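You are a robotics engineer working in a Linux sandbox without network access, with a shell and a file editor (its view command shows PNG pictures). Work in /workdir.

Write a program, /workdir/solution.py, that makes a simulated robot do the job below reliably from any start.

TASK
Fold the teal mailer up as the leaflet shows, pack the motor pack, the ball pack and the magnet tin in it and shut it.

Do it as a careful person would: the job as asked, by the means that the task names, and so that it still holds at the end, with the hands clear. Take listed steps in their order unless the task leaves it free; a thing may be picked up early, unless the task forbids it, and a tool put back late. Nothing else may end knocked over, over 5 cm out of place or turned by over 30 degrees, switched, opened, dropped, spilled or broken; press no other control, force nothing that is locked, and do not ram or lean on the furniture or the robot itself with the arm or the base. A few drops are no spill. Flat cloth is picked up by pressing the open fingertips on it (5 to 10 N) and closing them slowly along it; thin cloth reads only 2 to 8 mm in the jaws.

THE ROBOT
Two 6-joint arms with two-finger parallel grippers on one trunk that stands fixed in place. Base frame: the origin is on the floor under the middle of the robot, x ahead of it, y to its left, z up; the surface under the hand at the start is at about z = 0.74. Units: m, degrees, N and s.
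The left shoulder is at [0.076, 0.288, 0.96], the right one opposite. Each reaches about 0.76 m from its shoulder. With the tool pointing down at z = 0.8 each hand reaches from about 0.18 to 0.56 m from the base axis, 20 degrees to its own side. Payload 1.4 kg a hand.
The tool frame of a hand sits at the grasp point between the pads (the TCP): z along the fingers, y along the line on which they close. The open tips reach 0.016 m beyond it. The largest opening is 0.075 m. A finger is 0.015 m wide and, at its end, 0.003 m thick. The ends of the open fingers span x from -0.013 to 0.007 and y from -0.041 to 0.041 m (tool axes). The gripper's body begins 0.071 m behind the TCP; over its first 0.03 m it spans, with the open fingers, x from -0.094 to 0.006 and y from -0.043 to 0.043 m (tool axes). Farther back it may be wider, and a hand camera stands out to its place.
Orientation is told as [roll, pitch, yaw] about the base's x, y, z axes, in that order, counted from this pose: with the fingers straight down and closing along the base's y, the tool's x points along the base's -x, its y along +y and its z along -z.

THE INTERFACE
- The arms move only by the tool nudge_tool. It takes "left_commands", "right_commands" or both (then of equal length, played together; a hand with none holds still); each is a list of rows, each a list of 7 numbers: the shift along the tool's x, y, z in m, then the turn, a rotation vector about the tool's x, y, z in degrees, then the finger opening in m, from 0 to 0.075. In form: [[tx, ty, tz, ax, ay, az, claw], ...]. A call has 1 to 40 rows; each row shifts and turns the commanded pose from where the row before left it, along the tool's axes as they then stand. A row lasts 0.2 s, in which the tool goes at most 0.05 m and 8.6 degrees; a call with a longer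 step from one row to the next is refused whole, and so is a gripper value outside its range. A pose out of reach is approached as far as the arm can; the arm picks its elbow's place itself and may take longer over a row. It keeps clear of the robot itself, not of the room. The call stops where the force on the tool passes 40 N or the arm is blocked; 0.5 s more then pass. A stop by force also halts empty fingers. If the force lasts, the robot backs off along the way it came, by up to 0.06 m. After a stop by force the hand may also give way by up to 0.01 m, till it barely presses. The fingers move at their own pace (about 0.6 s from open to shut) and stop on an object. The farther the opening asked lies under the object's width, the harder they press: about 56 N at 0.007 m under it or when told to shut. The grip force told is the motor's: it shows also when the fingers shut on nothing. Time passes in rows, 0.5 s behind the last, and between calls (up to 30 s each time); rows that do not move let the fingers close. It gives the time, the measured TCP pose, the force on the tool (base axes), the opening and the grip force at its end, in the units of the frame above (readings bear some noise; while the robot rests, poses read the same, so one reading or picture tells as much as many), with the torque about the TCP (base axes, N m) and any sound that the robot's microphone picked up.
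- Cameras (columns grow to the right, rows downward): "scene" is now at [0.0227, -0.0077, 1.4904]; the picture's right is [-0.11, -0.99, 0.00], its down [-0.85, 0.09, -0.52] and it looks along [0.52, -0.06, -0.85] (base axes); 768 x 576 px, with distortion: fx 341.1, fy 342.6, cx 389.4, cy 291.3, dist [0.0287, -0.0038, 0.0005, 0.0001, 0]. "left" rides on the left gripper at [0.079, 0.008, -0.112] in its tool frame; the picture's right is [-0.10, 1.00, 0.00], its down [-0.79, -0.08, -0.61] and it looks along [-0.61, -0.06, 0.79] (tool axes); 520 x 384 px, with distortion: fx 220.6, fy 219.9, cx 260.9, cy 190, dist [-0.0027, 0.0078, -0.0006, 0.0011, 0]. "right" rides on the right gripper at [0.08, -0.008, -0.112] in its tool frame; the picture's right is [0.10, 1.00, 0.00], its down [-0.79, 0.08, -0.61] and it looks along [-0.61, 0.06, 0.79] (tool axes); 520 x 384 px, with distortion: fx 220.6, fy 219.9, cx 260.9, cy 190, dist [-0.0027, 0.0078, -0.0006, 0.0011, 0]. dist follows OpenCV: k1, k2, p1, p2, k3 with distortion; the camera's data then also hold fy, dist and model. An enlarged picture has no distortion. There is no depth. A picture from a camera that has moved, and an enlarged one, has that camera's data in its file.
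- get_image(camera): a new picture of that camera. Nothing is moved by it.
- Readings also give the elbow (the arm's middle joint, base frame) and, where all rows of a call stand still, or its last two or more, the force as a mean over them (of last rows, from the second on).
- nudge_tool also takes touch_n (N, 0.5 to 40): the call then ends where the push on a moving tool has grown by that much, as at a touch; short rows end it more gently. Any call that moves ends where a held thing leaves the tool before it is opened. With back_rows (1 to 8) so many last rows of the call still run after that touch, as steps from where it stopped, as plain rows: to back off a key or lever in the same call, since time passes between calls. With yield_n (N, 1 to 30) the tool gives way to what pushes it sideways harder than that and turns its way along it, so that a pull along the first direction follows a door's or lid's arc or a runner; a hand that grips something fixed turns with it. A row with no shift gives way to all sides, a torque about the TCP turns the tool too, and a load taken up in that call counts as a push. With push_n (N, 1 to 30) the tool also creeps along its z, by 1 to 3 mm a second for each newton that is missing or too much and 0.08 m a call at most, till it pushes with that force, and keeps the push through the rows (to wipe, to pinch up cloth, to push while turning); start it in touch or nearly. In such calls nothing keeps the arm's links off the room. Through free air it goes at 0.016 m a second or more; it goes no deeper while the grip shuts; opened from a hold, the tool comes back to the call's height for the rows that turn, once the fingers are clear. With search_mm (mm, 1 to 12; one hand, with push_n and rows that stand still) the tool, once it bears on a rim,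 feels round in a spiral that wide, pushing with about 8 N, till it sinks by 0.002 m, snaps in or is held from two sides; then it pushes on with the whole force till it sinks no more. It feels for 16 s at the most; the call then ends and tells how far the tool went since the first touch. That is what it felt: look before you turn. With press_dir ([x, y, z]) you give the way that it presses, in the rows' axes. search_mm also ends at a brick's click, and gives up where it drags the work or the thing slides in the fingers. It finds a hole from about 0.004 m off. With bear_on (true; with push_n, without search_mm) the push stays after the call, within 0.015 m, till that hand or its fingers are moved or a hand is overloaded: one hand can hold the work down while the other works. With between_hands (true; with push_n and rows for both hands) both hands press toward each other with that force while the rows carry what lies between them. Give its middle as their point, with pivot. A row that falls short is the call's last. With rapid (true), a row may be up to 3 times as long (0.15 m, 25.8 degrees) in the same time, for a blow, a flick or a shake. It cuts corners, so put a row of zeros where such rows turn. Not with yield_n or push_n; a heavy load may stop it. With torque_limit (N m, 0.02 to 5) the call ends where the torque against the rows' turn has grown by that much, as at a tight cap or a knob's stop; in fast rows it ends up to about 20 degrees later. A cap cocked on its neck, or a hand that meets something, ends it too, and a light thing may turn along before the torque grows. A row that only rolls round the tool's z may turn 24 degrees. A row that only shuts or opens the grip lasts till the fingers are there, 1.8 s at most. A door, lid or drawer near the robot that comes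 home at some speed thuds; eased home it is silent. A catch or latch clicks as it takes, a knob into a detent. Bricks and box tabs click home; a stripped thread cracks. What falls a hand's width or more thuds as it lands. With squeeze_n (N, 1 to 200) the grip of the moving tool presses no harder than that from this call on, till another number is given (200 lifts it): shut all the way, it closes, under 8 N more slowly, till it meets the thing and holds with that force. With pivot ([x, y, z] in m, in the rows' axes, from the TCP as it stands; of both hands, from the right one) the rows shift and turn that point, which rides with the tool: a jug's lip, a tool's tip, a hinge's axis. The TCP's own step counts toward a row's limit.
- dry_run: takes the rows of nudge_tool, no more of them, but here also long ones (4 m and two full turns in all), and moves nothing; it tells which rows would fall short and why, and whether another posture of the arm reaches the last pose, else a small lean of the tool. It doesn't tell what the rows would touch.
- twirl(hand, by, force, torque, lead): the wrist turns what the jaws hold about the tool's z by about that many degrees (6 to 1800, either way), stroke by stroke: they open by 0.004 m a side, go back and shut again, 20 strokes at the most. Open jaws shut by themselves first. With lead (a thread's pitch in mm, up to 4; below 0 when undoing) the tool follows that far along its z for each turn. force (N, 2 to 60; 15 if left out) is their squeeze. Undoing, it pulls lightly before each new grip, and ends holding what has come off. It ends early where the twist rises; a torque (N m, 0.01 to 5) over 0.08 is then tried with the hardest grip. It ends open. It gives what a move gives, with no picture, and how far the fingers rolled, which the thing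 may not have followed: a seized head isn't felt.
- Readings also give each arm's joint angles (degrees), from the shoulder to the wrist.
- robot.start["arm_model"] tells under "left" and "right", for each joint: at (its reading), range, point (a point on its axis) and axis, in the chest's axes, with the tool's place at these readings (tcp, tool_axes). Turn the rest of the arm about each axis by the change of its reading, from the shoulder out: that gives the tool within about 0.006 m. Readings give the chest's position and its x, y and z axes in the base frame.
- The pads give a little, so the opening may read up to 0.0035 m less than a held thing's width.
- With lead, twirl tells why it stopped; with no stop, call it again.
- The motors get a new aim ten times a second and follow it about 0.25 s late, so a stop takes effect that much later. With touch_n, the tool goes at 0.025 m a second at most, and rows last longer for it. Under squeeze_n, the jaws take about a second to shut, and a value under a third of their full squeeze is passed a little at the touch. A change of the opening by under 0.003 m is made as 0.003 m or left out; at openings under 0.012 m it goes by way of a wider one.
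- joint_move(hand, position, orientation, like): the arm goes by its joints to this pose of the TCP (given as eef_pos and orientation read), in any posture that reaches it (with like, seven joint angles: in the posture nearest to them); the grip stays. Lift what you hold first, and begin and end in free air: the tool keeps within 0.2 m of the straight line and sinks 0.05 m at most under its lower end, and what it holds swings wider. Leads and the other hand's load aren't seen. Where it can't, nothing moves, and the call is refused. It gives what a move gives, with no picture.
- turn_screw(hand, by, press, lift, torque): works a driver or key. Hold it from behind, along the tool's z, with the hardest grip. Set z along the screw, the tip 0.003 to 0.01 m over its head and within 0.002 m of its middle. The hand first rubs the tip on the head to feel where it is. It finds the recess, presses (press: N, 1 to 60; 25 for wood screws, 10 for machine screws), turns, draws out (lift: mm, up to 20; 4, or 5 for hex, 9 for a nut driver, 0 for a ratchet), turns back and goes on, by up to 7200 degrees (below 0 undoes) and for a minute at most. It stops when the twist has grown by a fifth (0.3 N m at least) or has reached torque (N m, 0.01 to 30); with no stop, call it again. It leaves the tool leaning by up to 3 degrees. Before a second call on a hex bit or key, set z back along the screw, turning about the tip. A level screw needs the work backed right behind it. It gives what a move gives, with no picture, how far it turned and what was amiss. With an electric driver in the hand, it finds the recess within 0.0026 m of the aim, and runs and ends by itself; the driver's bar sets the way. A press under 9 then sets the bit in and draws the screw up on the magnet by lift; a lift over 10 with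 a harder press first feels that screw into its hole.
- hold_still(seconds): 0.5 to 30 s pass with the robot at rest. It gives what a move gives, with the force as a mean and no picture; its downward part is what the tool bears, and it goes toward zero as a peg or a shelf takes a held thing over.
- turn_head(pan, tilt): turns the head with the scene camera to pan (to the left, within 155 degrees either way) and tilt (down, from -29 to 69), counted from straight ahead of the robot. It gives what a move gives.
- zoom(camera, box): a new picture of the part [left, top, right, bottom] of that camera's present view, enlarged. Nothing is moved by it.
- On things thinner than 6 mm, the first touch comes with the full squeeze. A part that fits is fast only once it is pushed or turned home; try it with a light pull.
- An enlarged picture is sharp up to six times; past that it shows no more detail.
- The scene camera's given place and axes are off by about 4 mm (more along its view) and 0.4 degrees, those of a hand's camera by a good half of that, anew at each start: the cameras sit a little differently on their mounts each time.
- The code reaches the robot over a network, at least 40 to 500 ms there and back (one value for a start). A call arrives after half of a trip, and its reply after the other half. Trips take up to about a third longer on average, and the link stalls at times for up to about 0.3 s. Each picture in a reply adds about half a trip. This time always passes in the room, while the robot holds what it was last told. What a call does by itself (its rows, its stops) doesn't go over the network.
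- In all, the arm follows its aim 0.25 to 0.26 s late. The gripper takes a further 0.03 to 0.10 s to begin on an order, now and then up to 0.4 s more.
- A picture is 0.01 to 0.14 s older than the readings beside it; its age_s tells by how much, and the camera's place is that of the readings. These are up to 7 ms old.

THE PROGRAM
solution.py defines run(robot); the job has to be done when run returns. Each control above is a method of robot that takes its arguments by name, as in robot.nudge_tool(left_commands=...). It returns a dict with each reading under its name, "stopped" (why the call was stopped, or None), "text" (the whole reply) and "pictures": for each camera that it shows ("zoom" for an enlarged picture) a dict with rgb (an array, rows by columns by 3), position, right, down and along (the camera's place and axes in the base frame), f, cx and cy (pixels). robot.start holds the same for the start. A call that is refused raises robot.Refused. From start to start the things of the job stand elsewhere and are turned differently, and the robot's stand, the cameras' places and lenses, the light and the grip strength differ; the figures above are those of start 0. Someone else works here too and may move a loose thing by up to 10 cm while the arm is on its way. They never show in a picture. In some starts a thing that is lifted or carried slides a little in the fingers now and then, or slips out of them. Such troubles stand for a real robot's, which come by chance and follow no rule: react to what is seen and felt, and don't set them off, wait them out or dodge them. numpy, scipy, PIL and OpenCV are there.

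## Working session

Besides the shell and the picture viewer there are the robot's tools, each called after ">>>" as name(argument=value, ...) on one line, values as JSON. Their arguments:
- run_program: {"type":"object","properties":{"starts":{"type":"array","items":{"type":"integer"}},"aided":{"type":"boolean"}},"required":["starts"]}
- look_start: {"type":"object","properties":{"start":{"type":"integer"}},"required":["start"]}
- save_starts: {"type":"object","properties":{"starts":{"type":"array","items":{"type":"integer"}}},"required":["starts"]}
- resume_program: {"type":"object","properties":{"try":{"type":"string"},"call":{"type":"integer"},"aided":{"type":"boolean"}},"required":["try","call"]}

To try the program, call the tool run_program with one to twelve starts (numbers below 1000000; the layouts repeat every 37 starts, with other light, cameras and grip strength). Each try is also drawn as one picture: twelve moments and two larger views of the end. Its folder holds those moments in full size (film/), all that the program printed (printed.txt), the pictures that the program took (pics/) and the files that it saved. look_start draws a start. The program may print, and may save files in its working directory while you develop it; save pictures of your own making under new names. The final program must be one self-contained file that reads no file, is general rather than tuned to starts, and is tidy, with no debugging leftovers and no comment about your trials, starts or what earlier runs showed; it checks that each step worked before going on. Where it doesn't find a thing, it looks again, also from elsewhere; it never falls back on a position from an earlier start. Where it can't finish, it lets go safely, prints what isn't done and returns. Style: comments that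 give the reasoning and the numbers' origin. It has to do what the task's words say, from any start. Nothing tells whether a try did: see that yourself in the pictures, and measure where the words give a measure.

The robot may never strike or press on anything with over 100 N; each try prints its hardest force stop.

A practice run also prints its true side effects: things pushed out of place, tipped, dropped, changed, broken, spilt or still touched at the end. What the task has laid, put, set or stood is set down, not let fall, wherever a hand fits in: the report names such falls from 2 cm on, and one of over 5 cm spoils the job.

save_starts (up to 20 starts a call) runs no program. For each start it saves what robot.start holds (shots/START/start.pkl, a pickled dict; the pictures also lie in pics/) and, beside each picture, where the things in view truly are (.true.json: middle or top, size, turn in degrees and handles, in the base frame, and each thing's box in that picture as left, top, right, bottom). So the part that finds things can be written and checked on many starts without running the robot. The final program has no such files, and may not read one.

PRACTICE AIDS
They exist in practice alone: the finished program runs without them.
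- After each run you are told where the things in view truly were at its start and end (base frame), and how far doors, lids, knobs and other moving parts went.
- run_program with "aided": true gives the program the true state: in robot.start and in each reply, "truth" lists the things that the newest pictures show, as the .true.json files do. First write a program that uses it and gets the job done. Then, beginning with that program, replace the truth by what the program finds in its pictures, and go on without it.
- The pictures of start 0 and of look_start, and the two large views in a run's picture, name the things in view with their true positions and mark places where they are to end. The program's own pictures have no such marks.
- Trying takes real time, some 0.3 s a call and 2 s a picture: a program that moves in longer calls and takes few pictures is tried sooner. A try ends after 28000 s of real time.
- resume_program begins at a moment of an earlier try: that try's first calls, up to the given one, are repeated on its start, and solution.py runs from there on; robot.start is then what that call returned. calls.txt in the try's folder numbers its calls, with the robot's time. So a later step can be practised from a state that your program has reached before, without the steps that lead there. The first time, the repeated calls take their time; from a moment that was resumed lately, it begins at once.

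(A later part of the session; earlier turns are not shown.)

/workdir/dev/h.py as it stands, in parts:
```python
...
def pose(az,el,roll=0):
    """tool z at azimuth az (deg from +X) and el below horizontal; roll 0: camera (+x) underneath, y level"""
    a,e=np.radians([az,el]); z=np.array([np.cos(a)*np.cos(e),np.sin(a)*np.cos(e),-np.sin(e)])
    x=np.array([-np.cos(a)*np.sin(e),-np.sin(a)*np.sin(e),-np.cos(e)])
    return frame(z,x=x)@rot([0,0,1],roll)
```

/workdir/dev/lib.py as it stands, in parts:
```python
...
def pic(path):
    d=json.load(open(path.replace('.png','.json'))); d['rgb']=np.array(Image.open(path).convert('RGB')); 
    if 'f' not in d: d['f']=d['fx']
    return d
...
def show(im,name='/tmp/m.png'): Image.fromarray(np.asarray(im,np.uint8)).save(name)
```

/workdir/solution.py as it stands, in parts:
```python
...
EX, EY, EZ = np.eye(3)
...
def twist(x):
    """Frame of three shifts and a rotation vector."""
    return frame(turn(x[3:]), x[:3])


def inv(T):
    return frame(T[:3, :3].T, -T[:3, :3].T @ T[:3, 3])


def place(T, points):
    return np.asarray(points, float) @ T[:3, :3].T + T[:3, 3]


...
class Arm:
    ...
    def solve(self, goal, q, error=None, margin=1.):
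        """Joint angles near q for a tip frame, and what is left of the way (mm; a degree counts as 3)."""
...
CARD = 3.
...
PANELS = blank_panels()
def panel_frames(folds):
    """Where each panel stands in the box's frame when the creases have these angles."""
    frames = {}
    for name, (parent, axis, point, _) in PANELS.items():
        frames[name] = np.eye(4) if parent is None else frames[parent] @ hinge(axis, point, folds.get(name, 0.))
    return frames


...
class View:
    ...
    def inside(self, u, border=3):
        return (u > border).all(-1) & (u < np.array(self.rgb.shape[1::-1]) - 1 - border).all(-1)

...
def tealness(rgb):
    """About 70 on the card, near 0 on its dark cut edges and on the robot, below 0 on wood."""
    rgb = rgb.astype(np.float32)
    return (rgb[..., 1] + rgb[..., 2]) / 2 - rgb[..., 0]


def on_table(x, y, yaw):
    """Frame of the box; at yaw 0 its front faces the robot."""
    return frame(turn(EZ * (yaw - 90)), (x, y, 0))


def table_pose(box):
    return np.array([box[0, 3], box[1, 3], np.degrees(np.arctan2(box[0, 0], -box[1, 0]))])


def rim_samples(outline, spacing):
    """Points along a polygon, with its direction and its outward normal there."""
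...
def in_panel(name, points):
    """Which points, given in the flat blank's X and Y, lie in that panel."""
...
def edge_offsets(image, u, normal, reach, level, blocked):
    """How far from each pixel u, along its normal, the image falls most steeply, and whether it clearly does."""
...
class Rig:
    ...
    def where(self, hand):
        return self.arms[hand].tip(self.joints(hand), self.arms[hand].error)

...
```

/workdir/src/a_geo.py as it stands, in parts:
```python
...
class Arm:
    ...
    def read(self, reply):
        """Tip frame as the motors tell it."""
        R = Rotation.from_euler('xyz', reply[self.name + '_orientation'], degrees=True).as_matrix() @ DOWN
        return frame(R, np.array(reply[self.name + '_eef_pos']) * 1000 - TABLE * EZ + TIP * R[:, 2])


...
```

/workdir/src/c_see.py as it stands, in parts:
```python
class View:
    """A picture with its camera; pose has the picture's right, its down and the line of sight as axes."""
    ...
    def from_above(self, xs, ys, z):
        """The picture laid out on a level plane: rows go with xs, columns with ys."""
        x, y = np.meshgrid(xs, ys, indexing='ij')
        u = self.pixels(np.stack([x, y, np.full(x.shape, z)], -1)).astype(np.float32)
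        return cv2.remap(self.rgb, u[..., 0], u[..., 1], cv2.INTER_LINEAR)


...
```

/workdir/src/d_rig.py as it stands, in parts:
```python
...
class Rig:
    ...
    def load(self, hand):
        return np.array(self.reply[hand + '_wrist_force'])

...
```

```bash
cd /workdir; for i in 1 6 8 11 13 14 15 16; do echo "#### x$i"; cat dev/x$i.py; done; cat dev/dry.py dev/lib.py dev/mont.py
```

```text
#### x1
def main(s):
    print(s.calibrate()); s.anchor(); print('blank',table_pose(s.box),'true',s.rig.robot.tb)
    target=on_table(360 if s.box[0,3]<370 else 385,0,0)
    for i in range(2):
        s.drag(target); print(s.find_flat(),table_pose(s.box)); s.peek()
        if apart(s.box,target)[0]<8 and apart(s.box,target)[1]<2: break
    s.save('flat')
#### x6
def main(s):
    R=stance(35,0,0); X=30
    def edge(a,out=0,x=X): return np.array([x,54-(171+out)*cosd(a)-1.5*sind(a),1.5+(171+out)*sind(a)-1.5*cosd(a)])
    def tilt(a): return hinge(-EX,np.array([0,54,1.5]),a)
    s.go(right=[Way(at(R,edge(0,5)+120*EZ,CORNER))])
    TH=hold(s,'left',turn(-EX*14)@stance(30,0,0),(-15,98,3),20)
    C=catch(s,'right',R,edge,EY,(.3,.6,1,1.5,2,3,4,6,9,12,16,20,25,30,35),2.3); s.rig.rest(6); s.say('35'); s.peek(ctr=(0,0,60))
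    s.go(right=[Way(at(R,edge(a),C),force=h*EY) for a,h in ((30,6),(25,4),(20,2),(15,0))]+[Way(at(R,edge(15,15),C))]); s.peek(ctr=(0,0,60))
    R=turn(EX*6)@R
    a0=s.folds['back']+.37*s.folds['front']
    def face(a,r=153):
        Q=tilt(a); over=np.interp(a,[50,80],[18,0])
        return Q@behind({},'front',(X,54-171+18*sind(a)),Q[:3,:3].T@R) if a>70 else at(R,edge(a),(0,np.sign(R[1,1])*5,-18))
    s.go(right=[Way(frame(p=-12*EY)@face(a0)),Way(face(a0),force=4*EY)]); s.say('over',['right'])
    s.go(right=[Way(face(a),force=np.interp(a,[15,60,90],[5,2.6,2.2])*EY+.8*cosd(a)*EZ) for a in np.linspace(a0,92,18)]); s.rig.rest(10); s.say('90'); s.peek(ctr=(0,0,60))
    s.go(right=[Way(face(a)) for a in np.arange(85,40,-5)]+[Way(frame(p=-30*EY)@face(45))]); s.peek(ctr=(0,0,60))
    s.save('b1')
    a0=s.folds['back']; folds={'front':s.folds['front']}
    G=pinch((45,-54-28),90+42)
    def P(a,f): return tilt(a)@panel_frames({'front':f})['front']@G
    T=P(a0,folds['front'])
    s.go(right=[Way(T@frame(p=(0,0,-70)),30),Way(T,30,pace=15),Way(T,0)]); s.say('pinched')
    unhold(s,'left'); s.go(left=[Way(frame(stance(20,0,0),(230,0,200)))])
    s.go(right=[Way(P(a,f),force=-4*EZ*min(f/20,1)) for a,f in zip(np.linspace(a0,0,12),np.linspace(0,90,12))]); s.say('90',['right']); s.peek()
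    for top in (120,128,136,144):
        s.go(right=[Way(P(0,f),force=-(6+(top-120)/4)*EZ) for f in np.linspace(90,top,8)]); s.rig.rest(10); s.say(str(top),['right']); print(rotvec(s.tip('right')[:3,:3]@P(0,top)[:3,:3].T)); s.peek()
        s.go(right=[Way(P(0,f),force=-3*EZ) for f in np.linspace(top,80,8)]+[Way(P(0,80),30)]); s.peek()
        s.go(right=[Way(P(0,80),0)])
    s.save('f')
#### x8
def main(s):
    def tilt(a): return hinge(-EX,np.array([0,54,1.5]),a)
    a0=s.folds['back']
    G=pinch((45,-54-28),90+42)
    def P(a,f,y=-20): return frame(p=y*EY)@tilt(a)@panel_frames({'front':f})['front']@G
    T=P(a0,0,0)
    s.go(right=[Way(T@frame(p=(0,0,-70)),30),Way(T,30,pace=15),Way(T,0)])
    unhold(s,'left'); s.go(left=[Way(frame(stance(20,0,0),(260,0,200)))])
    s.go(right=[Way(P(a0,0))]+[Way(P(a,f),force=-4*EZ*min(f/20,1)) for a,f in zip(np.linspace(a0,0,12),np.linspace(0,90,12))]); s.peek()
    s.go(right=[Way(P(0,f,0),force=-7*EZ,pace=8) for f in np.linspace(90,128,8)]); s.rig.rest(12); s.say('128',['right']); s.peek()
    s.go(right=[Way(P(0,f,0),force=-2*EZ) for f in np.linspace(128,78,8)]+[Way(P(0,78,0),30),withdrawn(Way(P(0,78,0),30),70)]); s.peek(adopt=True)
    s.save('f')
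    TH=hold(s,'left',stance(35,0,0),(192,30,3),20)
    way=lambda a,f:pushing({'lid':5*f/1.2},'back',a,None,None,0)
    def way(a,f):
        folds={'back':a,'lid':5*f}
        up=np.clip((a-50)/40,0,1)
        return Way(behind(folds,'tuck',lv(45,-10+25*np.clip((a-80)/45,0,1),0),(-20,278-22*up),22*(1-up)),force=f*panel_frames(folds)['tuck'][:3,2],pace=25)
    a0=s.folds['back']; start=clear_of(way(a0,.01),14)
    s.go(right=[Way(frame(p=50*EZ)@start.T),start]); s.say('by',['right'])
    s.go(right=[way(a,min(1.3,(a-a0)/20)) for a in np.linspace(a0,130,16)]); s.rig.rest(12); s.say('130'); s.peek()
    s.go(right=[way(a,0) for a in np.linspace(125,62,10)]+[Way(frame(p=50*EZ)@way(62,0).T)]); unhold(s,'left'); s.go(right=[Way(frame(stance(20,0,0),(260,0,260)))]); s.peek(adopt=True)
    s.save('b2')
    TH=hold(s,'left',stance(30,0,0),(40,0,3),30)
    for wall in ('front','back'):
        fold_ear(s,'right',wall); s.peek(adopt=True)
    s.save('re')
#### x11
def main(s):
    hold(s,'left',stance(35,0,0),(192,30,3),20)
    fold_back(s); s.go(right=[Way(frame(stance(35,0,0),(150,-30,200)))]); press_front(s); unhold(s,'left'); away(s,'right'); s.peek(adopt=True); s.save('walls')
    grab(s,'left'); carry(s,'left',on_table(385,0,0),90,12); s.peek(adopt=True)
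    for wall in ('front','back'): fold_ear(s,'right',wall)
    s.peek(adopt=True); s.save('ears')
    prefold(s,'right'); s.say('229'); s.peek(half=170); s.save('str')
    for a in (245,260,270):
        s.go(right=[side_way(a)],squeeze_n=12); s.say(str(a),['right']); s.peek(half=170)
    w=side_way(270); s.go(right=[Way(w.T,0,-8*EZ)],squeeze_n=20); s.say('squeeze',['right']); s.peek(half=170)
    s.save('sq')
#### x13
def main(s):
    let_go(s,'left'); away(s,'left'); s.peek(adopt=True)
    grab(s,'right'); carry(s,'right',on_table(385,0,0),90,12); s.peek(adopt=True)
    fold_ears(s,'left')
    s.peek(adopt=True); s.save('ears2')
    prefold(s,'left'); s.say('229'); s.peek(half=170)
    latch(s,'left'); away(s,'left'); let_go(s,'right'); away(s,'right'); s.peek(adopt=True)
    s.save('tray')
#### x14
def main(s):
    s.peek(cam='scene')
    for n in ITEMS: pack(s,n)
    s.save('packed')
#### x15
def main(s):
    grab(s,'left'); carry(s,'left',None,90,12); fold_wing(s,'right'); away(s,'right'); let_go(s,'left'); away(s,'left'); s.peek(adopt=True)
    grab(s,'right'); carry(s,'right',None,90,12); fold_wing(s,'left'); s.save('wings'); crease_tuck(s,'left'); away(s,'left'); let_go(s,'right'); away(s,'right'); s.peek(adopt=True)
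    s.save('flaps')
#### x16
def main(s):
    shut(s); s.save('shut')
"""Runs solution.py (dev build with STATE) on a perfect kinematic robot, to catch reach errors and body clearances."""
import sys,io,contextlib,os
os.chdir('/tmp')
exec(open('/workdir/dev/design.py').read().split("exec(open('/workdir/src/c_see.py')")[0])
G={}; exec(open('/workdir/solution.py').read(),G)
log=[]
def move(rig,plans,**o):
    tr={}
    for h,ways in plans.items():
        tr[h]=[]
        for w in ways:
            try: t=rig.track(h,[w])
            except G['Trouble']:
                print('UNREACH',h,w.T[:3,3],rig.arms[h].solve(w.T,rig.posture[h],rig.arms[h].error)); raise
            tr[h]+=t; q=rig.posture[h]; lim=rig.arms[h].limits; m=np.minimum(q-lim[:,0],lim[:,1]-q); S=skel(h,q,w.gap); b=bodyclear(*S)
            line=sys._getframe(2).f_code.co_name
            if m.min()<6 or b[0]<8 or q[2]>158: log.append('%s %s J%d %.0f q%s body %.0f %s'%(line,h,m.argmin()+1,m.min(),q.round().astype(int),*b))
        rig.sent[h]=tr[h][-1][0]
    rig.robot.n+=1
    return True
R=G['Rig']; R.move=move; R.rest=lambda s,t=.5:None; R.where=lambda s,h:s.goal[h].T; R.felt=lambda s,h:s.goal[h].force; R.opening=lambda s,h:max(s.goal[h].gap,2.2)
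D=G['Dev']; D.say=lambda *a,**k:None; D.peek=lambda *a,**k:None; D.save=lambda *a:None
class Fake: start={}
G['run'](Fake()); seen={}
for l in log: seen.setdefault(tuple(l.split()[:3]),[]).append(l)
for k,v in seen.items(): print(len(v),v[len(v)//2])
print('dry done')
import json,pickle,zlib,base64,glob,sys
for f in sorted(glob.glob('/workdir/src/[a-y]_*.py')): exec(open(f).read())
np.set_printoptions(precision=1,suppress=True,linewidth=200)
from PIL import Image
def pic(path):
    d=json.load(open(path.replace('.png','.json'))); d['rgb']=np.array(Image.open(path).convert('RGB')); 
    if 'f' not in d: d['f']=d['fx']
    return d
def state(path): return pickle.loads(zlib.decompress(base64.b64decode(open(path).read())))
def show(im,name='/tmp/m.png'): Image.fromarray(np.asarray(im,np.uint8)).save(name)
import sys
from PIL import Image, ImageDraw
def mont(files,cols,w,out='/tmp/m.png'):
    ims=[Image.open(f).convert('RGB') for f in files]
    h=int(w*ims[0].height/ims[0].width); rows=(len(ims)+cols-1)//cols
    W=Image.new('RGB',(w*cols,h*rows))
    for i,im in enumerate(ims):
        im=im.resize((w,h),Image.LANCZOS); ImageDraw.Draw(im).text((3,3),files[i].split('/')[-1],fill=(255,255,0))
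        W.paste(im,((i%cols)*w,(i//cols)*h))
    W.save(out)
if __name__=='__main__': mont(sys.argv[3:],int(sys.argv[1]),int(sys.argv[2]))
```

```bash
cd /workdir; cat dev/design.py; ls runs/060_start19 runs/060_start19/pics | head -60; tail -30 runs/060_start19/printed.txt
```

```text
import pickle,sys,os
for f in ('a_geo','b_card'): exec(open(f'/workdir/src/{f}.py').read())
np.set_printoptions(precision=1,suppress=True,linewidth=200)
_st=pickle.load(open('/workdir/shots/16/start.pkl','rb')); ARMS={h:Arm(_st,h) for h in HANDS}
def boxT(x,y=0,yaw=0): return frame(turn(EZ*(yaw-90)),[x,y,0])
def _finger():
    P=[]
    for z in np.r_[0:12:2.,12:90:4.]:
        xm=np.interp(z,[0,56,66,90],[-5,-58,-94,-94]); th=np.interp(z,[0,26,71,90],[1.9,6.5,24,24])
        for x in np.linspace(xm,6,max(3,int((6-xm)/5))):
            P+=[(x,0,-z),(x,th,-z)]
    return np.array(P)
FING=_finger()
def _boxpts(lo,hi,d=8):
    g=np.stack(np.meshgrid(*[np.linspace(a,b,max(2,int((b-a)/d)+1)) for a,b in zip(lo,hi)]),-1).reshape(-1,3)
    return g[((g==lo)|(g==hi)).any(1)]
def _cyl(a,b,r,n=14):
    a,b=np.array(a,float),np.array(b,float); u=unit(b-a); v=unit(np.cross(u,[.3,.5,.81])); w=np.cross(u,v)
    return np.array([p+r*(cosd(t)*v+sind(t)*w) for p in np.linspace(a,b,max(2,int(np.linalg.norm(b-a)/10))) for t in np.arange(n)*360/n])
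BODY=np.r_[_boxpts([-94,-43,-104],[6,43,-87]),_cyl([-44,0,-104],[-44,0,-156],30),_cyl([-44,0,-156],[-44,0,-215],38),_boxpts([70,-22,-153],[100,22,-120]),_cyl([0,0,-100],[80,0,-135],10,6)]
def handpts(gap):
    return np.r_[FING+[0,gap/2,0],(FING+[0,gap/2,0])*[1,-1,1],BODY]
SDF={}
for n,(_,_,_,o) in PANELS.items():
    m=np.ones((700,700),np.uint8); cv2.fillPoly(m,[np.int32(np.round((o+[350,300])*16))],0,shift=4); SDF[n]=cv2.distanceTransform(m,cv2.DIST_L2,5)
def cardclear(P,folds,skip=()):
    best=(999,'',None)
    for n,F in panel_frames(folds).items():
        if n in skip: continue
        L=place(inv(F),P); d=SDF[n][np.clip(np.round(L[:,1]+300),0,699).astype(int),np.clip(np.round(L[:,0]+350),0,699).astype(int)]
        d=np.hypot(d,np.maximum(np.abs(L[:,2]-1.5)-1.5,0)); i=d.argmin()
        if d[i]<best[0]: best=(d[i],n,i)
    return best
RAD=np.array([45,45,40,35,30,10,15,3.]); NAMES=['up','fore','w1','w2','motor','body','cam','fing']
def skel(h,q,gap=0):
    a=ARMS[h]; L=a.links(q); P=np.einsum('nij,nj->ni',L[:,:3,:3],a.points)+L[:,:3,3]; T=L[-1]@a.tool
    seg=lambda A,B,n=7:np.linspace(A,B,n); t=lambda *p:place(T,p); j5=t(-44,0,-183); g=gap/2
    S=[seg(P[1],P[2]),seg(P[2],P[3],12),seg(P[3],j5),seg(j5,P[4],3),seg(t(-44,0,-160),t(-44,0,-105)),np.r_[seg(t(-84,-33,-95),t(-4,-33,-95)),seg(t(-84,33,-95),t(-4,33,-95))],seg(t(0,0,-100),t(85,0,-137)),
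       np.r_[tuple(seg(t(0,s*g,0),t(x,s*(g+20),-68)) for s in (-1,1) for x in (-3,-85))]]
    return np.concatenate(S),np.concatenate([np.full(len(s),i) for i,s in enumerate(S)])
def bodyclear(S,k):
    def bx(lo,hi): return np.linalg.norm(np.maximum(np.maximum(np.array(lo)-S,S-hi),0),axis=1)
    d=np.minimum(np.minimum(bx([-100,-135,-700],[158,135,105]),bx([-100,-130,100],[122,130,450])),bx([-100,-360,130],[118,360,290]))-RAD[k]; d[k==0]=99
    return d.min(),NAMES[k[d.argmin()]]
Q0=np.array([20,40,80,40,90,0.])
def ik(h,T,q0=None):
    best=None
    for q in ([q0] if q0 is not None else [])+[Q0,Q0+[0,0,0,0,0,80],Q0-[0,0,0,0,0,80],np.array([0,20,120,-30,90,0.])]:
        r=ARMS[h].solve(T,q,margin=0)
        if best is None or r[1]<best[1]: best=r
        if r[1]<.1: break
    return best
def check(B,folds,hands,near=14,q0={}):
    """hands: {hand:(T box frame,gap[,skip])} -> margins"""
    out={};S={}
    for h,v in hands.items():
        T,gap=v[:2]; q,e=ik(h,B@T,q0.get(h)); lim=ARMS[h].limits.copy(); lim[2,0]=14; lim[4]=[15,165]
        m=np.minimum(q-lim[:,0],lim[:,1]-q); out[h[0]+' joint']=(m.min()-e,'J%d %s'%(m.argmin()+1,q.round().astype(int)),q)
        L=handpts(gap); far=-L[:,2]>near; P=place(T,L[far])
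        d,n,i=cardclear(P,folds,v[2] if len(v)>2 else ()); out[h[0]+' card']=(d,n+' '+str(L[far][i].round().astype(int)))
        out[h[0]+' table']=(P[:,2].min(),'')
        S[h]=skel(h,q,gap); out[h[0]+' body']=bodyclear(*S[h])
        A,k=S[h]; out[h[0]+' link']=min((cardclear(place(inv(B),A[k==j]),folds)[0]-RAD[j],NAMES[j]) for j in (2,3))
    if len(S)==2:
        (A,a),(C,c)=S['left'],S['right']; D=np.linalg.norm(A[:,None]-C,axis=2)-RAD[a][:,None]-RAD[c]; i,j=np.unravel_index(D.argmin(),D.shape)
        out['arms']=(D.min()-20,NAMES[a[i]]+'-'+NAMES[c[j]])
    return out
def show(tag,o): print(tag,' | '.join('%s %.0f %s'%(k,v[0],v[1]) for k,v in o.items() if v[0]<25 or 'joint' in k))
def draw(folds,hands,az=-60,el=25,size=420,span=520,ctr=(0,20,80),items=()):
    f=-np.array([cosd(el)*cosd(az),cosd(el)*sind(az),sind(el)]); r=unit(np.cross(f,EZ)); V=np.c_[r,np.cross(f,r),f]
    im=np.full((size,size,3),235,np.uint8); Z=np.full((size,size),1e9); to=lambda P:(np.asarray(P)-ctr)@V*[size/span,size/span,1]+[size/2,size/2,0]
    yy,xx=np.mgrid[:size,:size]
    def poly(P,col):
        u=to(P); n=np.cross(u-u.mean(0),np.roll(u,-1,0)-u.mean(0)).sum(0)
        if abs(n[2])<1e-6: return
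        m=np.zeros((size,size),np.uint8); cv2.fillPoly(m,[np.int32(u[:,:2]*16)],1,shift=4); cv2.polylines(m,[np.int32(u[:,:2]*16)],True,2,1,shift=4)
        z=np.clip(u[0,2]-(n[0]*(xx-u[0,0])+n[1]*(yy-u[0,1]))/n[2],u[:,2].min(),u[:,2].max()); k=(m>0)&(z<Z); Z[k]=z[k]
        N=unit(np.cross(P-P.mean(0),np.roll(P,-1,0)-P.mean(0)).sum(0)); im[k]=np.array(col)*(.6+.4*abs(N@unit([.3,-.5,.8]))); im[k&(m==2)]=np.array(col)*.35
    for n,F in panel_frames(folds).items(): o=PANELS[n][3]; poly(place(F,np.c_[o,np.full(len(o),1.5)]),(170,160,40))
    from scipy.spatial import ConvexHull
    for h,v in hands.items():
        T,g=v[0],v[1]/2
        fg=np.array([(x,y,-z) for z,xm,th in ((0,-5,1.9),(26,-29,6.5),(66,-60,22),(87,-60,24)) for x in (xm,6) for y in (g,g+th)])
        for pts in (fg,fg*[1,-1,1],_boxpts([-94,-43,-104],[6,43,-87],200),_cyl([-44,0,-104],[-44,0,-215],32,6)[[*range(6),*range(-6,0)]],_boxpts([70,-22,-153],[100,22,-120],200)):
            P=place(T,pts)
            for s in ConvexHull(P).simplices: poly(P[s],(90,90,230) if h=='right' else (90,200,230))
    return im
def sheet(ims,cols,name='/tmp/m.png'):
    ims=list(ims); ims+=[ims[0]*0]*(-len(ims)%cols); cv2.imwrite(name,np.vstack([np.hstack(ims[i:i+cols]) for i in range(0,len(ims),cols)]))
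def search(f,x0,sig,n=400,seed=0):
    rng=np.random.default_rng(seed); x=np.array(x0,float); b=f(x); sig=np.array(sig,float)
    for i in range(n):
        y=x+sig*rng.normal(size=len(x))*(rng.random(len(x))<.6)*(1.05-i/n)**1.5; v=f(y)
        if v>b: x,b=y,v
    return x,b
def worst(o,cap=30): return -np.log(sum(np.exp(-min(v[0],cap)/2) for v in o.values()))*2
exec(open('/workdir/src/c_see.py').read()); exec(open('/workdir/src/d_rig.py').read())
exec(open('/workdir/src/f_job.py').read().split('def ramp')[0]); _p=open('/workdir/dev/prim.py').read(); exec(_p)
def lv(a,b,c):
    """stance from a lean vector (toward X, toward Y)"""
    return stance(np.hypot(a,b),np.degrees(np.arctan2(b,a)),c)
import itertools
def dp(ev,angles,grids,smooth=.12,cap=20):
    """ev(a,x)->margins; best smooth chain of stances over the angles"""
    X=np.array(list(itertools.product(*grids)),float); D=np.linalg.norm((X[:,None]-X)*([1,1,.5]+[1]*9)[:X.shape[1]],axis=2)
    C=np.array([[np.exp((cap-worst(ev(a,x),cap+6))/6) for x in X] for a in angles]); tot=C[0]; back=[]
    for c in C[1:]: M=tot[None]+smooth*D+smooth*D**2/30; back.append(M.argmin(1)); tot=M.min(1)+c
    i=[tot.argmin()]
    for b in back[::-1]: i.append(b[i[-1]])
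    for a,j in zip(angles,i[::-1]): show('%s %s'%(a,X[j].astype(int)),ev(a,X[j]))
runs/060_start19:
calls.txt
film
film.png
pics
printed.txt
shut.state
solution.py

runs/060_start19/pics:
320_zoom.json
320_zoom.png
323_zoom.json
323_zoom.png
326_zoom.json
326_zoom.png
328_zoom.json
328_zoom.png
330_zoom.json
330_zoom.png
332_zoom.json
332_zoom.png
334_zoom.json
334_zoom.png
336_zoom.json
336_zoom.png
340_zoom.json
340_zoom.png
343_zoom.json
343_zoom.png
345_zoom.json
345_zoom.png
346_right.json
346_right.png
42.764654207550734 -24.525473004801476
bent      #265 | r [  5.6  44.7 151.9] e[0.3 0.1 0.1] F[-2  6 -3] f[-1.3  3.5 -4.1] g56.7
  ~ box d=[ 0.  0. -0.] tilt 1 F 90 B 90 LID 3 TK 108 LW 89 LT 82 RBE 90 RW 89 RO 90 RT 79 RI 100
grip      #268 | r [  4.2  21.4 144.4] e[-1.1 -1.6 -1.2] F[ 2 -4 -3] f[ 0.7  0.6 -2.8] g42.9
  ~ box d=[ 0.  0. -0.] tilt 0 F 90 B 91 LID 10 TK 112 LW 89 LT 82 RBE 90 RW 89 RO 90 RT 79 RI 100
25        #270 | r [  3.6   2.3 134.3] e[-1.6 -0.8 -0.5] F[ 2 -4 -4] f[ 0.9  0.5 -2.3] g42.9
  ~ box d=[ 0.  0. -0.] tilt 0 F 90 B 91 LID 24 TK 112 LW 89 LT 82 RBE 90 RW 89 RO 90 RT 79 RI 100
40        #272 | r [  4.2 -12.8 119.1] e[-1.   0.6 -0.1] F[ 2 -3 -2] f[ 0.1  0.9 -2.6] g42.9
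  ~ box d=[ 0.  0. -0.] tilt 0 F 90 B 91 LID 40 TK 112 LW 89 LT 82 RBE 90 RW 89 RO 90 RT 79 RI 100
54        #274 | r [  4.5 -23.5 100.8] e[-0.8  1.1 -0.5] F[ 0  1 -3] f[1.2 0.7 0.4] g43.2
  ~ box d=[ 0.  1. -0.] tilt 0 F 90 B 91 LID 54 TK 112 LW 89 LT 82 RBE 90 RW 89 RO 90 RT 79 RI 100
64        #276 | r [  5.  -27.5  87.6] e[-0.2  2.4  0.5] F[-1  1 -3] f[ 1.6 -0.4  0.6] g42.9
  ~ box d=[ 0.  3. -0.] tilt 0 F 90 B 91 LID 64 TK 111 LW 89 LT 82 RBE 90 RW 89 RO 90 RT 79 RI 100
76        #278 | r [  4.3 -37.9  86. ] e[-0.9  1.7  0.7] F[-2  3 -2] f[-0.9 -0.5 -2.5] g46.7
  ~ box d=[ 0.  4. -0.] tilt 0 F 89 B 91 LID 74 TK 102 LW 89 LT 82 RFE 90 RW 89 RO 90 RT 79 RI 100
91        #281 | r [  5.7 -44.1  65.9] e[ 0.4  2.9 -2.5] F[ 0 -1 -4] f[ 1.9 -1.  -1.7] g55.9
  ~ box d=[ 1.  3. -0.] tilt 0 F 89 B 91 LID 91 TK 88 LW 89 RFE 90 RBE 90 RW 89 RO 90 RT 79 RI 100
  ~ box d=[ 1.  3. -0.] tilt 0 LID 91 LFE 90 LW 89 LO 90 LT 82 LI 98 RBE 90 RW 89 RO 90 RT 79 RI 100
  ~ box d=[ 1.  3. -0.] tilt 0 LFE 90 LW 89 LO 90 LT 82 LI 98 RFE 90 RBE 90 RW 89 RO 90 RT 79 RI 100
  ~ box d=[ 1.  3. -0.] tilt 0 LFE 90 LW 89 LO 90 LT 82 LI 98 RFE 90 RBE 90 RW 89 RO 90 RT 79 RI 100
SAVED shut at call 288
```

```bash
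cd /workdir; ls runs; for d in runs/0[3-6]*; do echo $d $(ls $d/pics/*.png 2>/dev/null | wc -l); done; ls runs/058_start19/pics | head; cat runs/058_start19/pics/$(ls runs/058_start19/pics | grep json | head -1)
```

```text
002_start0
003_start0
004_start0
005_start0
006_start19
007_start19
008_start19
009_start19
010_start19
011_start19
012_start16
013_start16
014_start19
015_start16
016_start16
017_start19
018_start19
019_start16
019_start4
020_start16
021_start4
022_start4
023_start4
024_start4
025_start4
026_start4
027_start4
028_start4
029_start4
030_start4
031_start4
032_start4
033_start19
034_start19
035_start19
036_start19
037_start19
038_start19
039_start19
040_start19
041_start19
042_start19
043_start19
044_start19
045_start19
046_start19
047_start19
048_start19
049_start19
050_start19
051_start19
052_start19
053_start19
054_start19
055_start19
056_start19
057_start19
058_start19
059_start19
060_start19
runs/030_start4 22
runs/031_start4 16
runs/032_start4 15
runs/033_start19 25
runs/034_start19 13
runs/035_start19 11
runs/036_start19 5
runs/037_start19 11
runs/038_start19 14
runs/039_start19 4
runs/040_start19 5
runs/041_start19 6
runs/042_start19 10
runs/043_start19 7
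runs/044_start19 11
runs/045_start19 9
runs/046_start19 5
runs/047_start19 7
runs/048_start19 7
runs/049_start19 1
runs/050_start19 9
runs/051_start19 15
runs/052_start19 17
runs/053_start19 6
runs/054_start19 10
runs/055_start19 10
runs/056_start19 14
runs/057_start19 5
runs/058_start19 9
runs/059_start19 10
runs/060_start19 12
278_zoom.json
278_zoom.png
285_zoom.json
285_zoom.png
287_zoom.json
287_zoom.png
294_zoom.json
294_zoom.png
301_zoom.json
301_zoom.png
{"position": [0.0121, -0.0121, 1.4814], "right": [-0.2045, -0.9789, 0.0], "down": [-0.8976, 0.1875, -0.399], "along": [0.3905, -0.0816, -0.917], "f": 1163.0, "cx": 531.3, "cy": 405.3, "age_s": 0.099}
```

```bash
cd /workdir; python3 dev/mont.py 4 420 runs/052_start19/pics/$(ls runs/052_start19/pics | grep png | tail -1) runs/038_start19/pics/$(ls runs/038_start19/pics | grep png | sed -n 4p) runs/039_start19/pics/$(ls runs/039_start19/pics | grep png | sed -n 3p) runs/056_start19/pics/$(ls runs/056_start19/pics | grep png | sed -n 9p) runs/056_start19/pics/$(ls runs/056_start19/pics | grep png | tail -1) runs/057_start19/pics/$(ls runs/057_start19/pics | grep png | tail -1) runs/058_start19/pics/$(ls runs/058_start19/pics | grep png | tail -1) runs/060_start19/pics/345_zoom.png
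```

```text
(no output)
```

View /tmp/m.png

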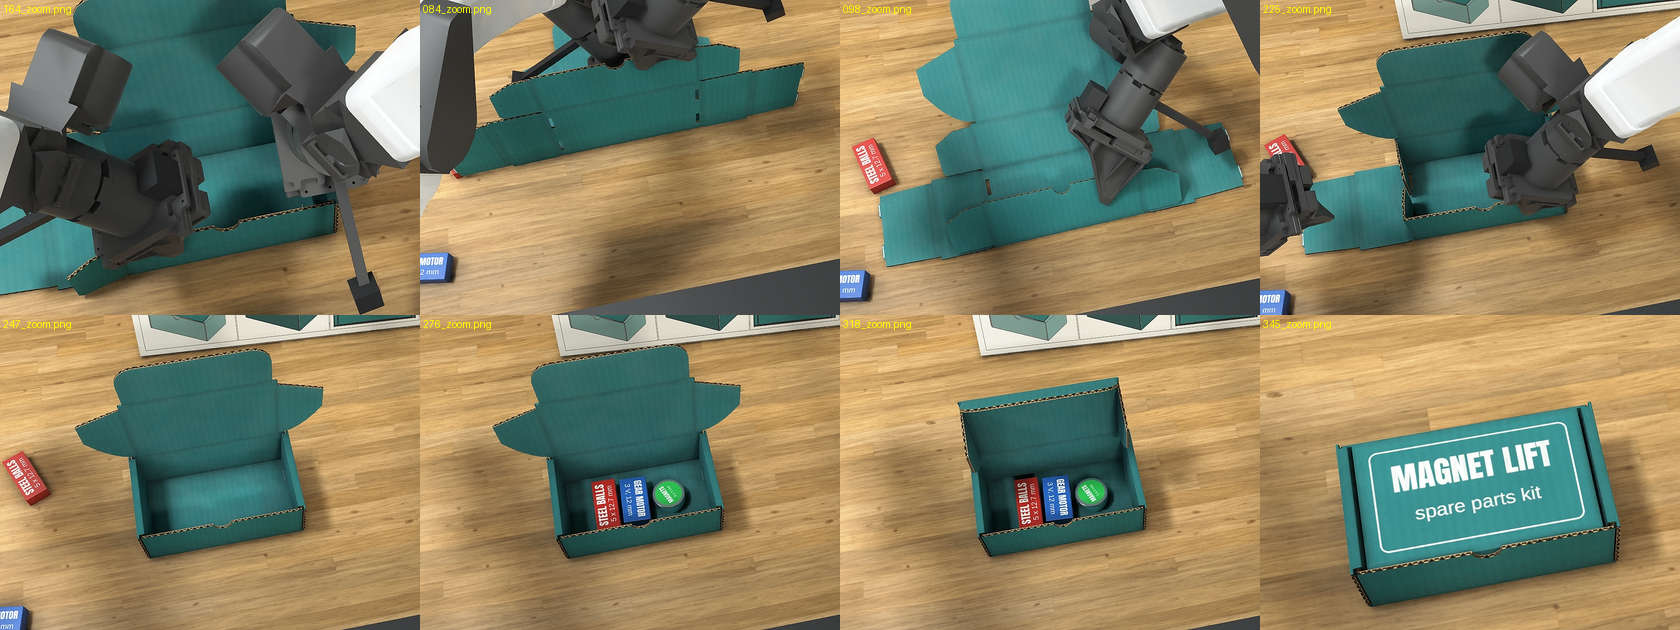

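```bash
cd /workdir; cat > /tmp/t.py <<'E'
exec(open('/workdir/dev/lib.py').read())
ims=[]
for i in range(20):
    f=glob.glob(f'shots/{i}/pics/*scene.png')[0]; v=View(pic(f))
    im=v.from_above(np.arange(900,100,-3.2),np.arange(620,-620,-3.2),0).copy()
    for x in (200,300,600): cv2.line(im,(0,int((900-x)/3.2)),(12,int((900-x)/3.2)),(255,255,0),1)
    cv2.putText(im,str(i),(4,16),0,.6,(255,255,0),2); ims.append(im)
show(np.vstack([np.hstack(ims[i:i+5]) for i in range(0,20,5)]))
E
python3 /tmp/t.py; ls shots/0/pics; python3 -c "
import json,glob
for t in json.load(open(glob.glob('/workdir/shots/0/pics/*scene.true.json')[0])):
    if 'now' not in t: print(t)
" | cut -c1-400
```

```text
000_left.json
000_left.png
000_left.true.json
000_right.json
000_right.png
000_right.true.json
000_scene.json
000_scene.png
000_scene.true.json
time_s
things
```

View /tmp/m.png

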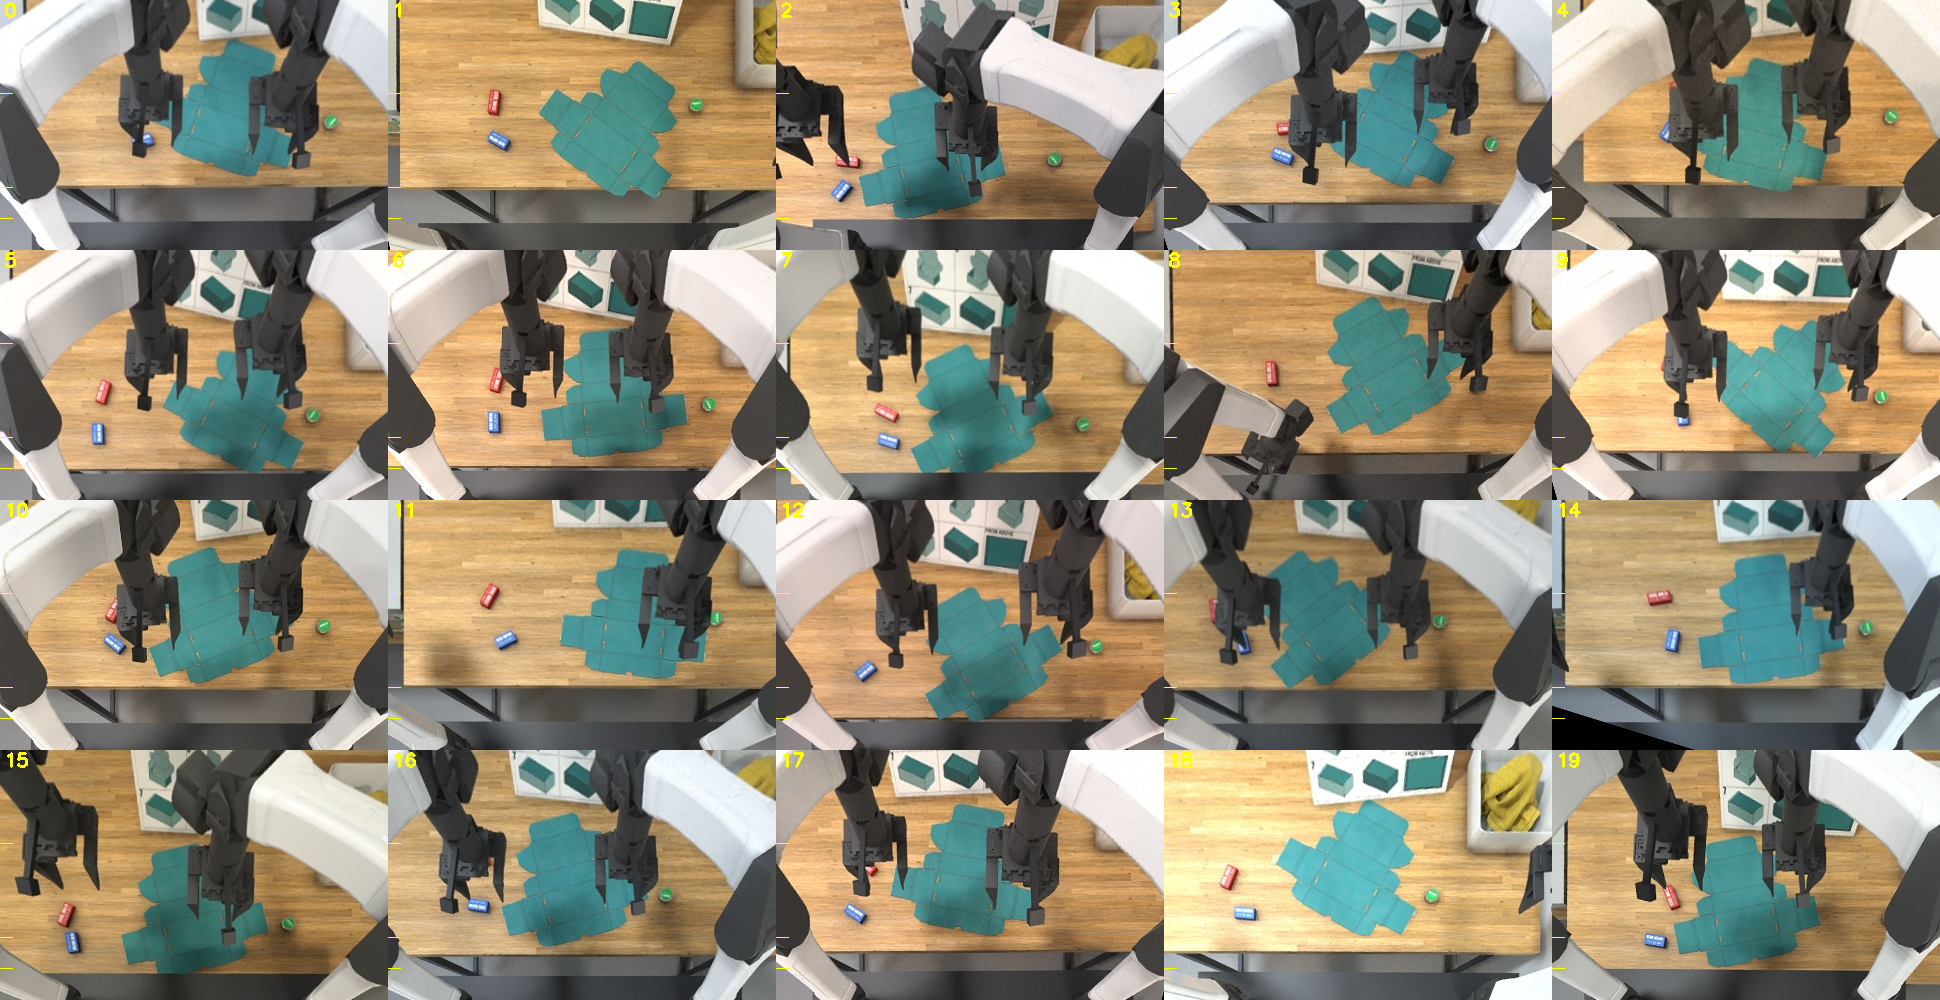

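```bash
cd /workdir; cat > src/c_track.py <<'E'


NAMES = list(PANELS)
RIM = np.concatenate([rim_samples(PANELS[name][3], 4) for name in NAMES])
OWNER = np.concatenate([np.full(len(rim_samples(PANELS[name][3], 4)), i) for i, name in enumerate(NAMES)])
IS_CUT = ~np.any([in_panel(name, RIM[:, 0] + .5 * RIM[:, 2]) for name in NAMES], 0)   # else the sample is on a crease


def carried_by(name):
    """Which rim samples move when that panel's crease is folded."""
    moves = OWNER == NAMES.index(name)
    for child in NAMES:
        if PANELS[child][0] == name:
            moves = moves | carried_by(child)
    return moves


def first_hit(frames, eye, points):
    """How far before each point the line of sight meets the card (mm); -inf where it never does."""
    ahead = np.full(len(points), -np.inf)
    for name, F in zip(NAMES, frames):
        start, ray = place(inv(F), eye), (points - eye) @ F[:3, :3]
        t = (np.clip(start[2], 0, CARD) - start[2]) / np.where(ray[:, 2] == 0, 1e-9, ray[:, 2])
        hit = in_panel(name, start + t[:, None] * ray) & (t > 0)
        ahead[hit] = np.maximum(ahead, (1 - t) * np.linalg.norm(ray, axis=1))[hit]
    return ahead


class Edges:
    """Fits the folded card to one picture, by the places where teal ends: its outline, and its dark cut edges."""

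    def __init__(self, view):
        self.view, self.eye = view, view.pose[:3, 3]
        rgb = cv2.GaussianBlur(view.rgb.astype(np.float32), (0, 0), .7)
        chroma = tealness(rgb) / (rgb.sum(-1) / 3 + 25)   # the same in shadow and in light
        self.level = np.median(chroma[chroma > .25]) if (chroma > .25).any() else 1.
        self.teal = np.clip(chroma / self.level, 0, 1)
        grey = ((np.abs(chroma) < .25 * self.level) & (rgb.max(-1) < 130)).astype(np.uint8)   # the grippers
        self.blocked = cv2.dilate(cv2.morphologyEx(grey, cv2.MORPH_OPEN, np.ones((11, 11), np.uint8)), np.ones((5, 5), np.uint8))
        self.scale = view.lens['f'] / self.eye[2] * .85   # pixels per mm

    def rim(self, box, folds):
        """The frames of the panels, and the rim's samples on the faces that are turned to the camera."""
        frames = box @ np.array(list(panel_frames(folds).values()))
        upper = np.einsum('ni,ni->n', self.eye - frames[:, :3, 3], frames[:, :3, 2]) > CARD / 2
        samples = np.einsum('nij,nkj->nki', frames[OWNER, :3, :3], RIM)
        samples[:, 0] += (frames[:, :3, 3] + CARD * upper[:, None] * frames[:, :3, 2])[OWNER]
        return frames, samples

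    def search(self, box, folds, reach, among=True):
        """The samples that ought to show as an edge, their normals in the picture, how far along these an edge is
        (pixels), and whether it clearly is."""
        frames, samples = self.rim(box, folds)
        u = self.view.pixels(samples[:, 0])
        chosen = np.flatnonzero(among & self.view.inside(u, 6))
        chosen = chosen[self.blocked[tuple(u[chosen, ::-1].astype(int).T)] == 0]
        points, along, outward = samples[chosen].transpose(1, 0, 2)
        back = (self.eye - points) / np.linalg.norm(self.eye - points, axis=1)[:, None]
        across = np.cross(along, back)
        size = np.linalg.norm(across, axis=1)
        across *= (np.sign(np.sum(across * outward, 1)) / (size + 1e-9))[:, None]
        hidden = first_hit(frames, self.eye, points + 2 * across), first_hit(frames, self.eye, points - outward)
        cut_shows = IS_CUT[chosen] & (np.sum(outward * back, 1) > .45)
        shows = (size > .4) & (np.maximum(*hidden) < 2.5) & (cut_shows | np.isinf(hidden[0]))
        chosen, points, along = chosen[shows], points[shows], along[shows]
        normal = (self.view.pixels(points + .1 * along) - u[chosen])[:, ::-1] * [1, -1]
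        normal *= np.sign(np.sum(normal * (self.view.pixels(points + .1 * across[shows]) - u[chosen]), 1))[:, None]
        normal /= np.linalg.norm(normal, axis=1)[:, None] + 1e-12
        return (chosen, normal, *edge_offsets(self.teal, u[chosen], normal, reach * self.scale, 1., self.blocked))

    def support(self, box, folds, among=True, reach=1.5):
        """How many samples lie on an edge, and how many ought to."""
        _, _, offset, clear = self.search(box, folds, reach + 1, among)
        return np.sum(clear * np.exp(-(offset / (reach * self.scale)) ** 2)), len(offset)

    def fit(self, box, folds, spreads, reaches):
        """Refines the box's place and the angles of the creases in spreads, which tells how far off each may be."""
        def state(x):
            return on_table(*x[:3]), {**folds, **dict(zip(spreads, x[3:]))}

        def pixels(x, chosen):
            return self.view.pixels(self.rim(*state(x))[1][chosen, 0])

        start = np.r_[table_pose(box), [folds[name] for name in spreads]]
        x, prior = start, 10 / np.r_[20, 20, 8, list(spreads.values())] ** 2
        for reach in reaches:
            chosen, normal, offset, clear = self.search(*state(x), reach)
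            u = pixels(x, chosen)
            J = np.stack([np.sum((pixels(x + .01 * e, chosen) - u) * normal, 1) / .01 for e in np.eye(len(x))], 1) / self.scale
            offset, weight = offset / self.scale, clear * 1.
            stiff = prior * (1 + reach)
            for _ in range(6):
                step = np.linalg.solve(J.T @ (J * weight[:, None]) + np.diag(stiff), J.T @ (weight * offset) + stiff * (start - x) / (1 + reach))
                weight = clear / (1 + ((offset - J @ step) / (reach / 4 + .2)) ** 2) ** 2
            x = x + step
        return state(x)

    def scan(self, box, folds, name, low, high):
        """The angle of that crease at which most of what it carries lies on edges."""
        among = carried_by(name)
        lever = np.ptp(RIM[among, 0] @ np.cross(PANELS[name][1], EZ))

        def score(angle):
            found, due = self.support(box, {**folds, name: angle}, among, 2.5)
            return found - .25 * due
        return max([folds[name], *np.arange(low, high, np.degrees(3 / lever))], key=score)
E
cat > /tmp/t.py <<'E'
exec(open('/workdir/dev/lib.py').read())
import re,time
SHORT={'F':'front','B':'back','LID':'lid','TK':'tuck'}
for s in ('left','right'):
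    for n,k in (('front ear','FE'),('back ear','BE'),('wing','W'),('outer','O'),('top','T'),('inner','I')): SHORT[s[0].upper()+k]=f'{s} {n}'
def cases(run):
    src=open(f'runs/{run}/solution.py').read(); st=pickle.loads(zlib.decompress(base64.b64decode(re.search("STATE='(.*)'",src).group(1))))
    folds=dict(st['job']['folds']); box=st['job']['box']
    lines=[l for l in open(f'runs/{run}/printed.txt') if l.startswith('  ~')]; pics=sorted(glob.glob(f'runs/{run}/pics/*.png'))
    for l,p in zip(lines,pics):
        tr={SHORT[k]:float(a) for k,a in re.findall(r'\b([A-Z]+) (-?\d+)',l)}; folds={**folds,**tr}
        v=View(pic(p)); v.pose=v.told@twist(st['err'])
        if 'zoom' in p: yield p,v,box,dict(folds),tr,l
def overlay(E,box,folds):
    im=E.view.rgb.copy(); im[E.blocked>0]//=2
    ch,n,off,cl=E.search(box,folds,2.5); u=E.view.pixels(E.rim(box,folds)[1][ch,0])
    for p,o,c in zip(u,off,cl): cv2.circle(im,tuple(np.int32(p)),2,(255,255,0) if c and abs(o)<1.5*E.scale else (255,0,0),-1)
    return im
INV={v:k for k,v in SHORT.items()}
if __name__=='__main__':
  ims=[]
  for run in sys.argv[1:]:
    for p,v,box,folds,tr,l in cases(run):
        t=time.time(); E=Edges(v); rng=np.random.default_rng(1)
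        free={k:8. for k in folds if not k.endswith(('top','inner'))}
        f0={k:a+rng.normal()*(3 if k in free and abs(a)>5 and k not in('back','lid') else 0) for k,a in folds.items()}
        b,f=E.fit(box,f0,free,(20,14,10,6,4,2,2)); s=E.support(b,f)
        print(p[5:8],p[-12:-9],table_pose(b),'%d/%d'%s,' '.join('%s %.0f%+.0f'%(INV[k],tr[k],f[k]-tr[k]) for k in tr if k in free),'%.1fs'%(time.time()-t))
        ims.append(cv2.resize(overlay(E,b,f),(640,480),interpolation=cv2.INTER_AREA))
  ims=ims[::max(1,len(ims)//6)][:6]; ims+=[ims[0]*0]*(6-len(ims)); show(np.vstack([np.hstack(ims[:3]),np.hstack(ims[3:])]))
E
cp /tmp/t.py dev/tt.py; python3 dev/tt.py 056_start19 058_start19
```

```text
056 194 [385.5  -5.3  -0.6] 135/154 LFE -15+3 LBE -26+1 LO 0+0 RBE 90+2 RW 1+0 RO 90+0 0.1s
056 199 [386.1  -3.4  -0.1] 365/418 F 90-1 B 88+0 LFE -15+1 RBE 90+2 RW 1+1 RO 90-0 0.1s
056 204 [386.3   0.2   0. ] 252/335 F 90-1 LFE -15+1 LBE 108-1 RBE 90+2 RO 90-1 0.1s
056 209 [385.2   0.5   0.5] 214/250 F 90-1 LFE -15+0 LBE 62+1 RBE 90+2 RO 90-0 0.1s
056 211 [385.1   0.6   0.6] 240/318 F 90-1 B 89-0 LFE -15+1 LBE 156+1 RBE 90+2 RO 90-1 0.1s
056 216 [385.3   0.4   0.4] 175/207 F 90-1 LFE -15+1 LBE 93+1 RBE 90+2 RO 90-0 0.1s
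056 218 [385.3   0.2   0.3] 222/277 F 90-1 B 89-0 LFE 154+3 LBE 93+0 RBE 90+2 RO 90-0 0.1s
056 223 [388.7  -2.5  -2. ] 169/204 F 90-1 B 89+0 LFE 92+3 RBE 90+2 RO 90-1 0.1s
056 225 [387.3  -3.   -1.2] 246/280 F 90-1 B 89-0 LFE 92+1 RBE 90+2 RO 90-1 0.1s
056 226 [387.4  -3.   -1.4] 180/227 F 90-2 LFE 92+2 LBE 92+2 LO 89+7 RBE 90+2 RO 90-1 0.1s
056 232 [386.4  -6.9  -1.5] 132/162 F 89+0 LFE 90+3 LBE 90+1 LO 90+1 RBE 90+2 RO 90-1 0.1s
056 235 [387.   -8.9  -1.7] 90/99 F 89-1 LFE 90+3 LBE 90+1 LO 90+2 RBE 90+2 RO 90-0 0.1s
056 238 [386.9  -8.7  -1.7] 91/100 LFE 90+3 LBE 90+1 LO 90+3 RBE 90+2 RW 1+0 RO 90-0 0.1s
058 278 [387.1  -0.6  -0.7] 268/369 F 90-2 LID -4+3 TK -1-0 LBE 90+1 LO 90-1 RBE 90+2 RW 150-2 0.1s
058 285 [387.9  -1.4  -1. ] 173/215 F 90-1 B 89-0 LID -2-1 LBE 90+1 LO 90-0 RW 89-2 RO 90-1 0.1s
058 287 [387.9  -1.7  -0.9] 202/248 TK -1+1 LBE 90+1 LO 90-0 RBE 90+2 RW 89-0 RO 90-0 0.1s
058 294 [387.1  -3.   -1.1] 257/359 F 90-1 LID -4+1 TK -1+1 LBE 90+1 LW 149-2 RBE 90+2 RO 90-1 0.1s
058 301 [387.9  -2.7  -1.2] 165/185 F 90-1 B 89-1 LID -1-1 LW 89-2 LO 90-0 RBE 90+2 RW 89-1 RO 90+0 0.1s
058 303 [387.8  -1.9  -1.1] 139/236 F 90-1 B 87+2 LID -6+1 TK 83-4 LW 89+1 RBE 90+2 RW 89-2 RO 90-1 0.1s
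058 307 [388.2  -2.1  -1.4] 183/206 F 90-1 B 89-2 TK 48-1 LW 89-1 RBE 90+2 RW 89-1 RO 90-1 0.1s
058 311 [388.4  -2.   -1.4] 178/202 TK 48-1 LBE 90+1 LW 89+1 LO 90+0 RBE 90+2 RW 89-2 RO 90-0 0.1s
```

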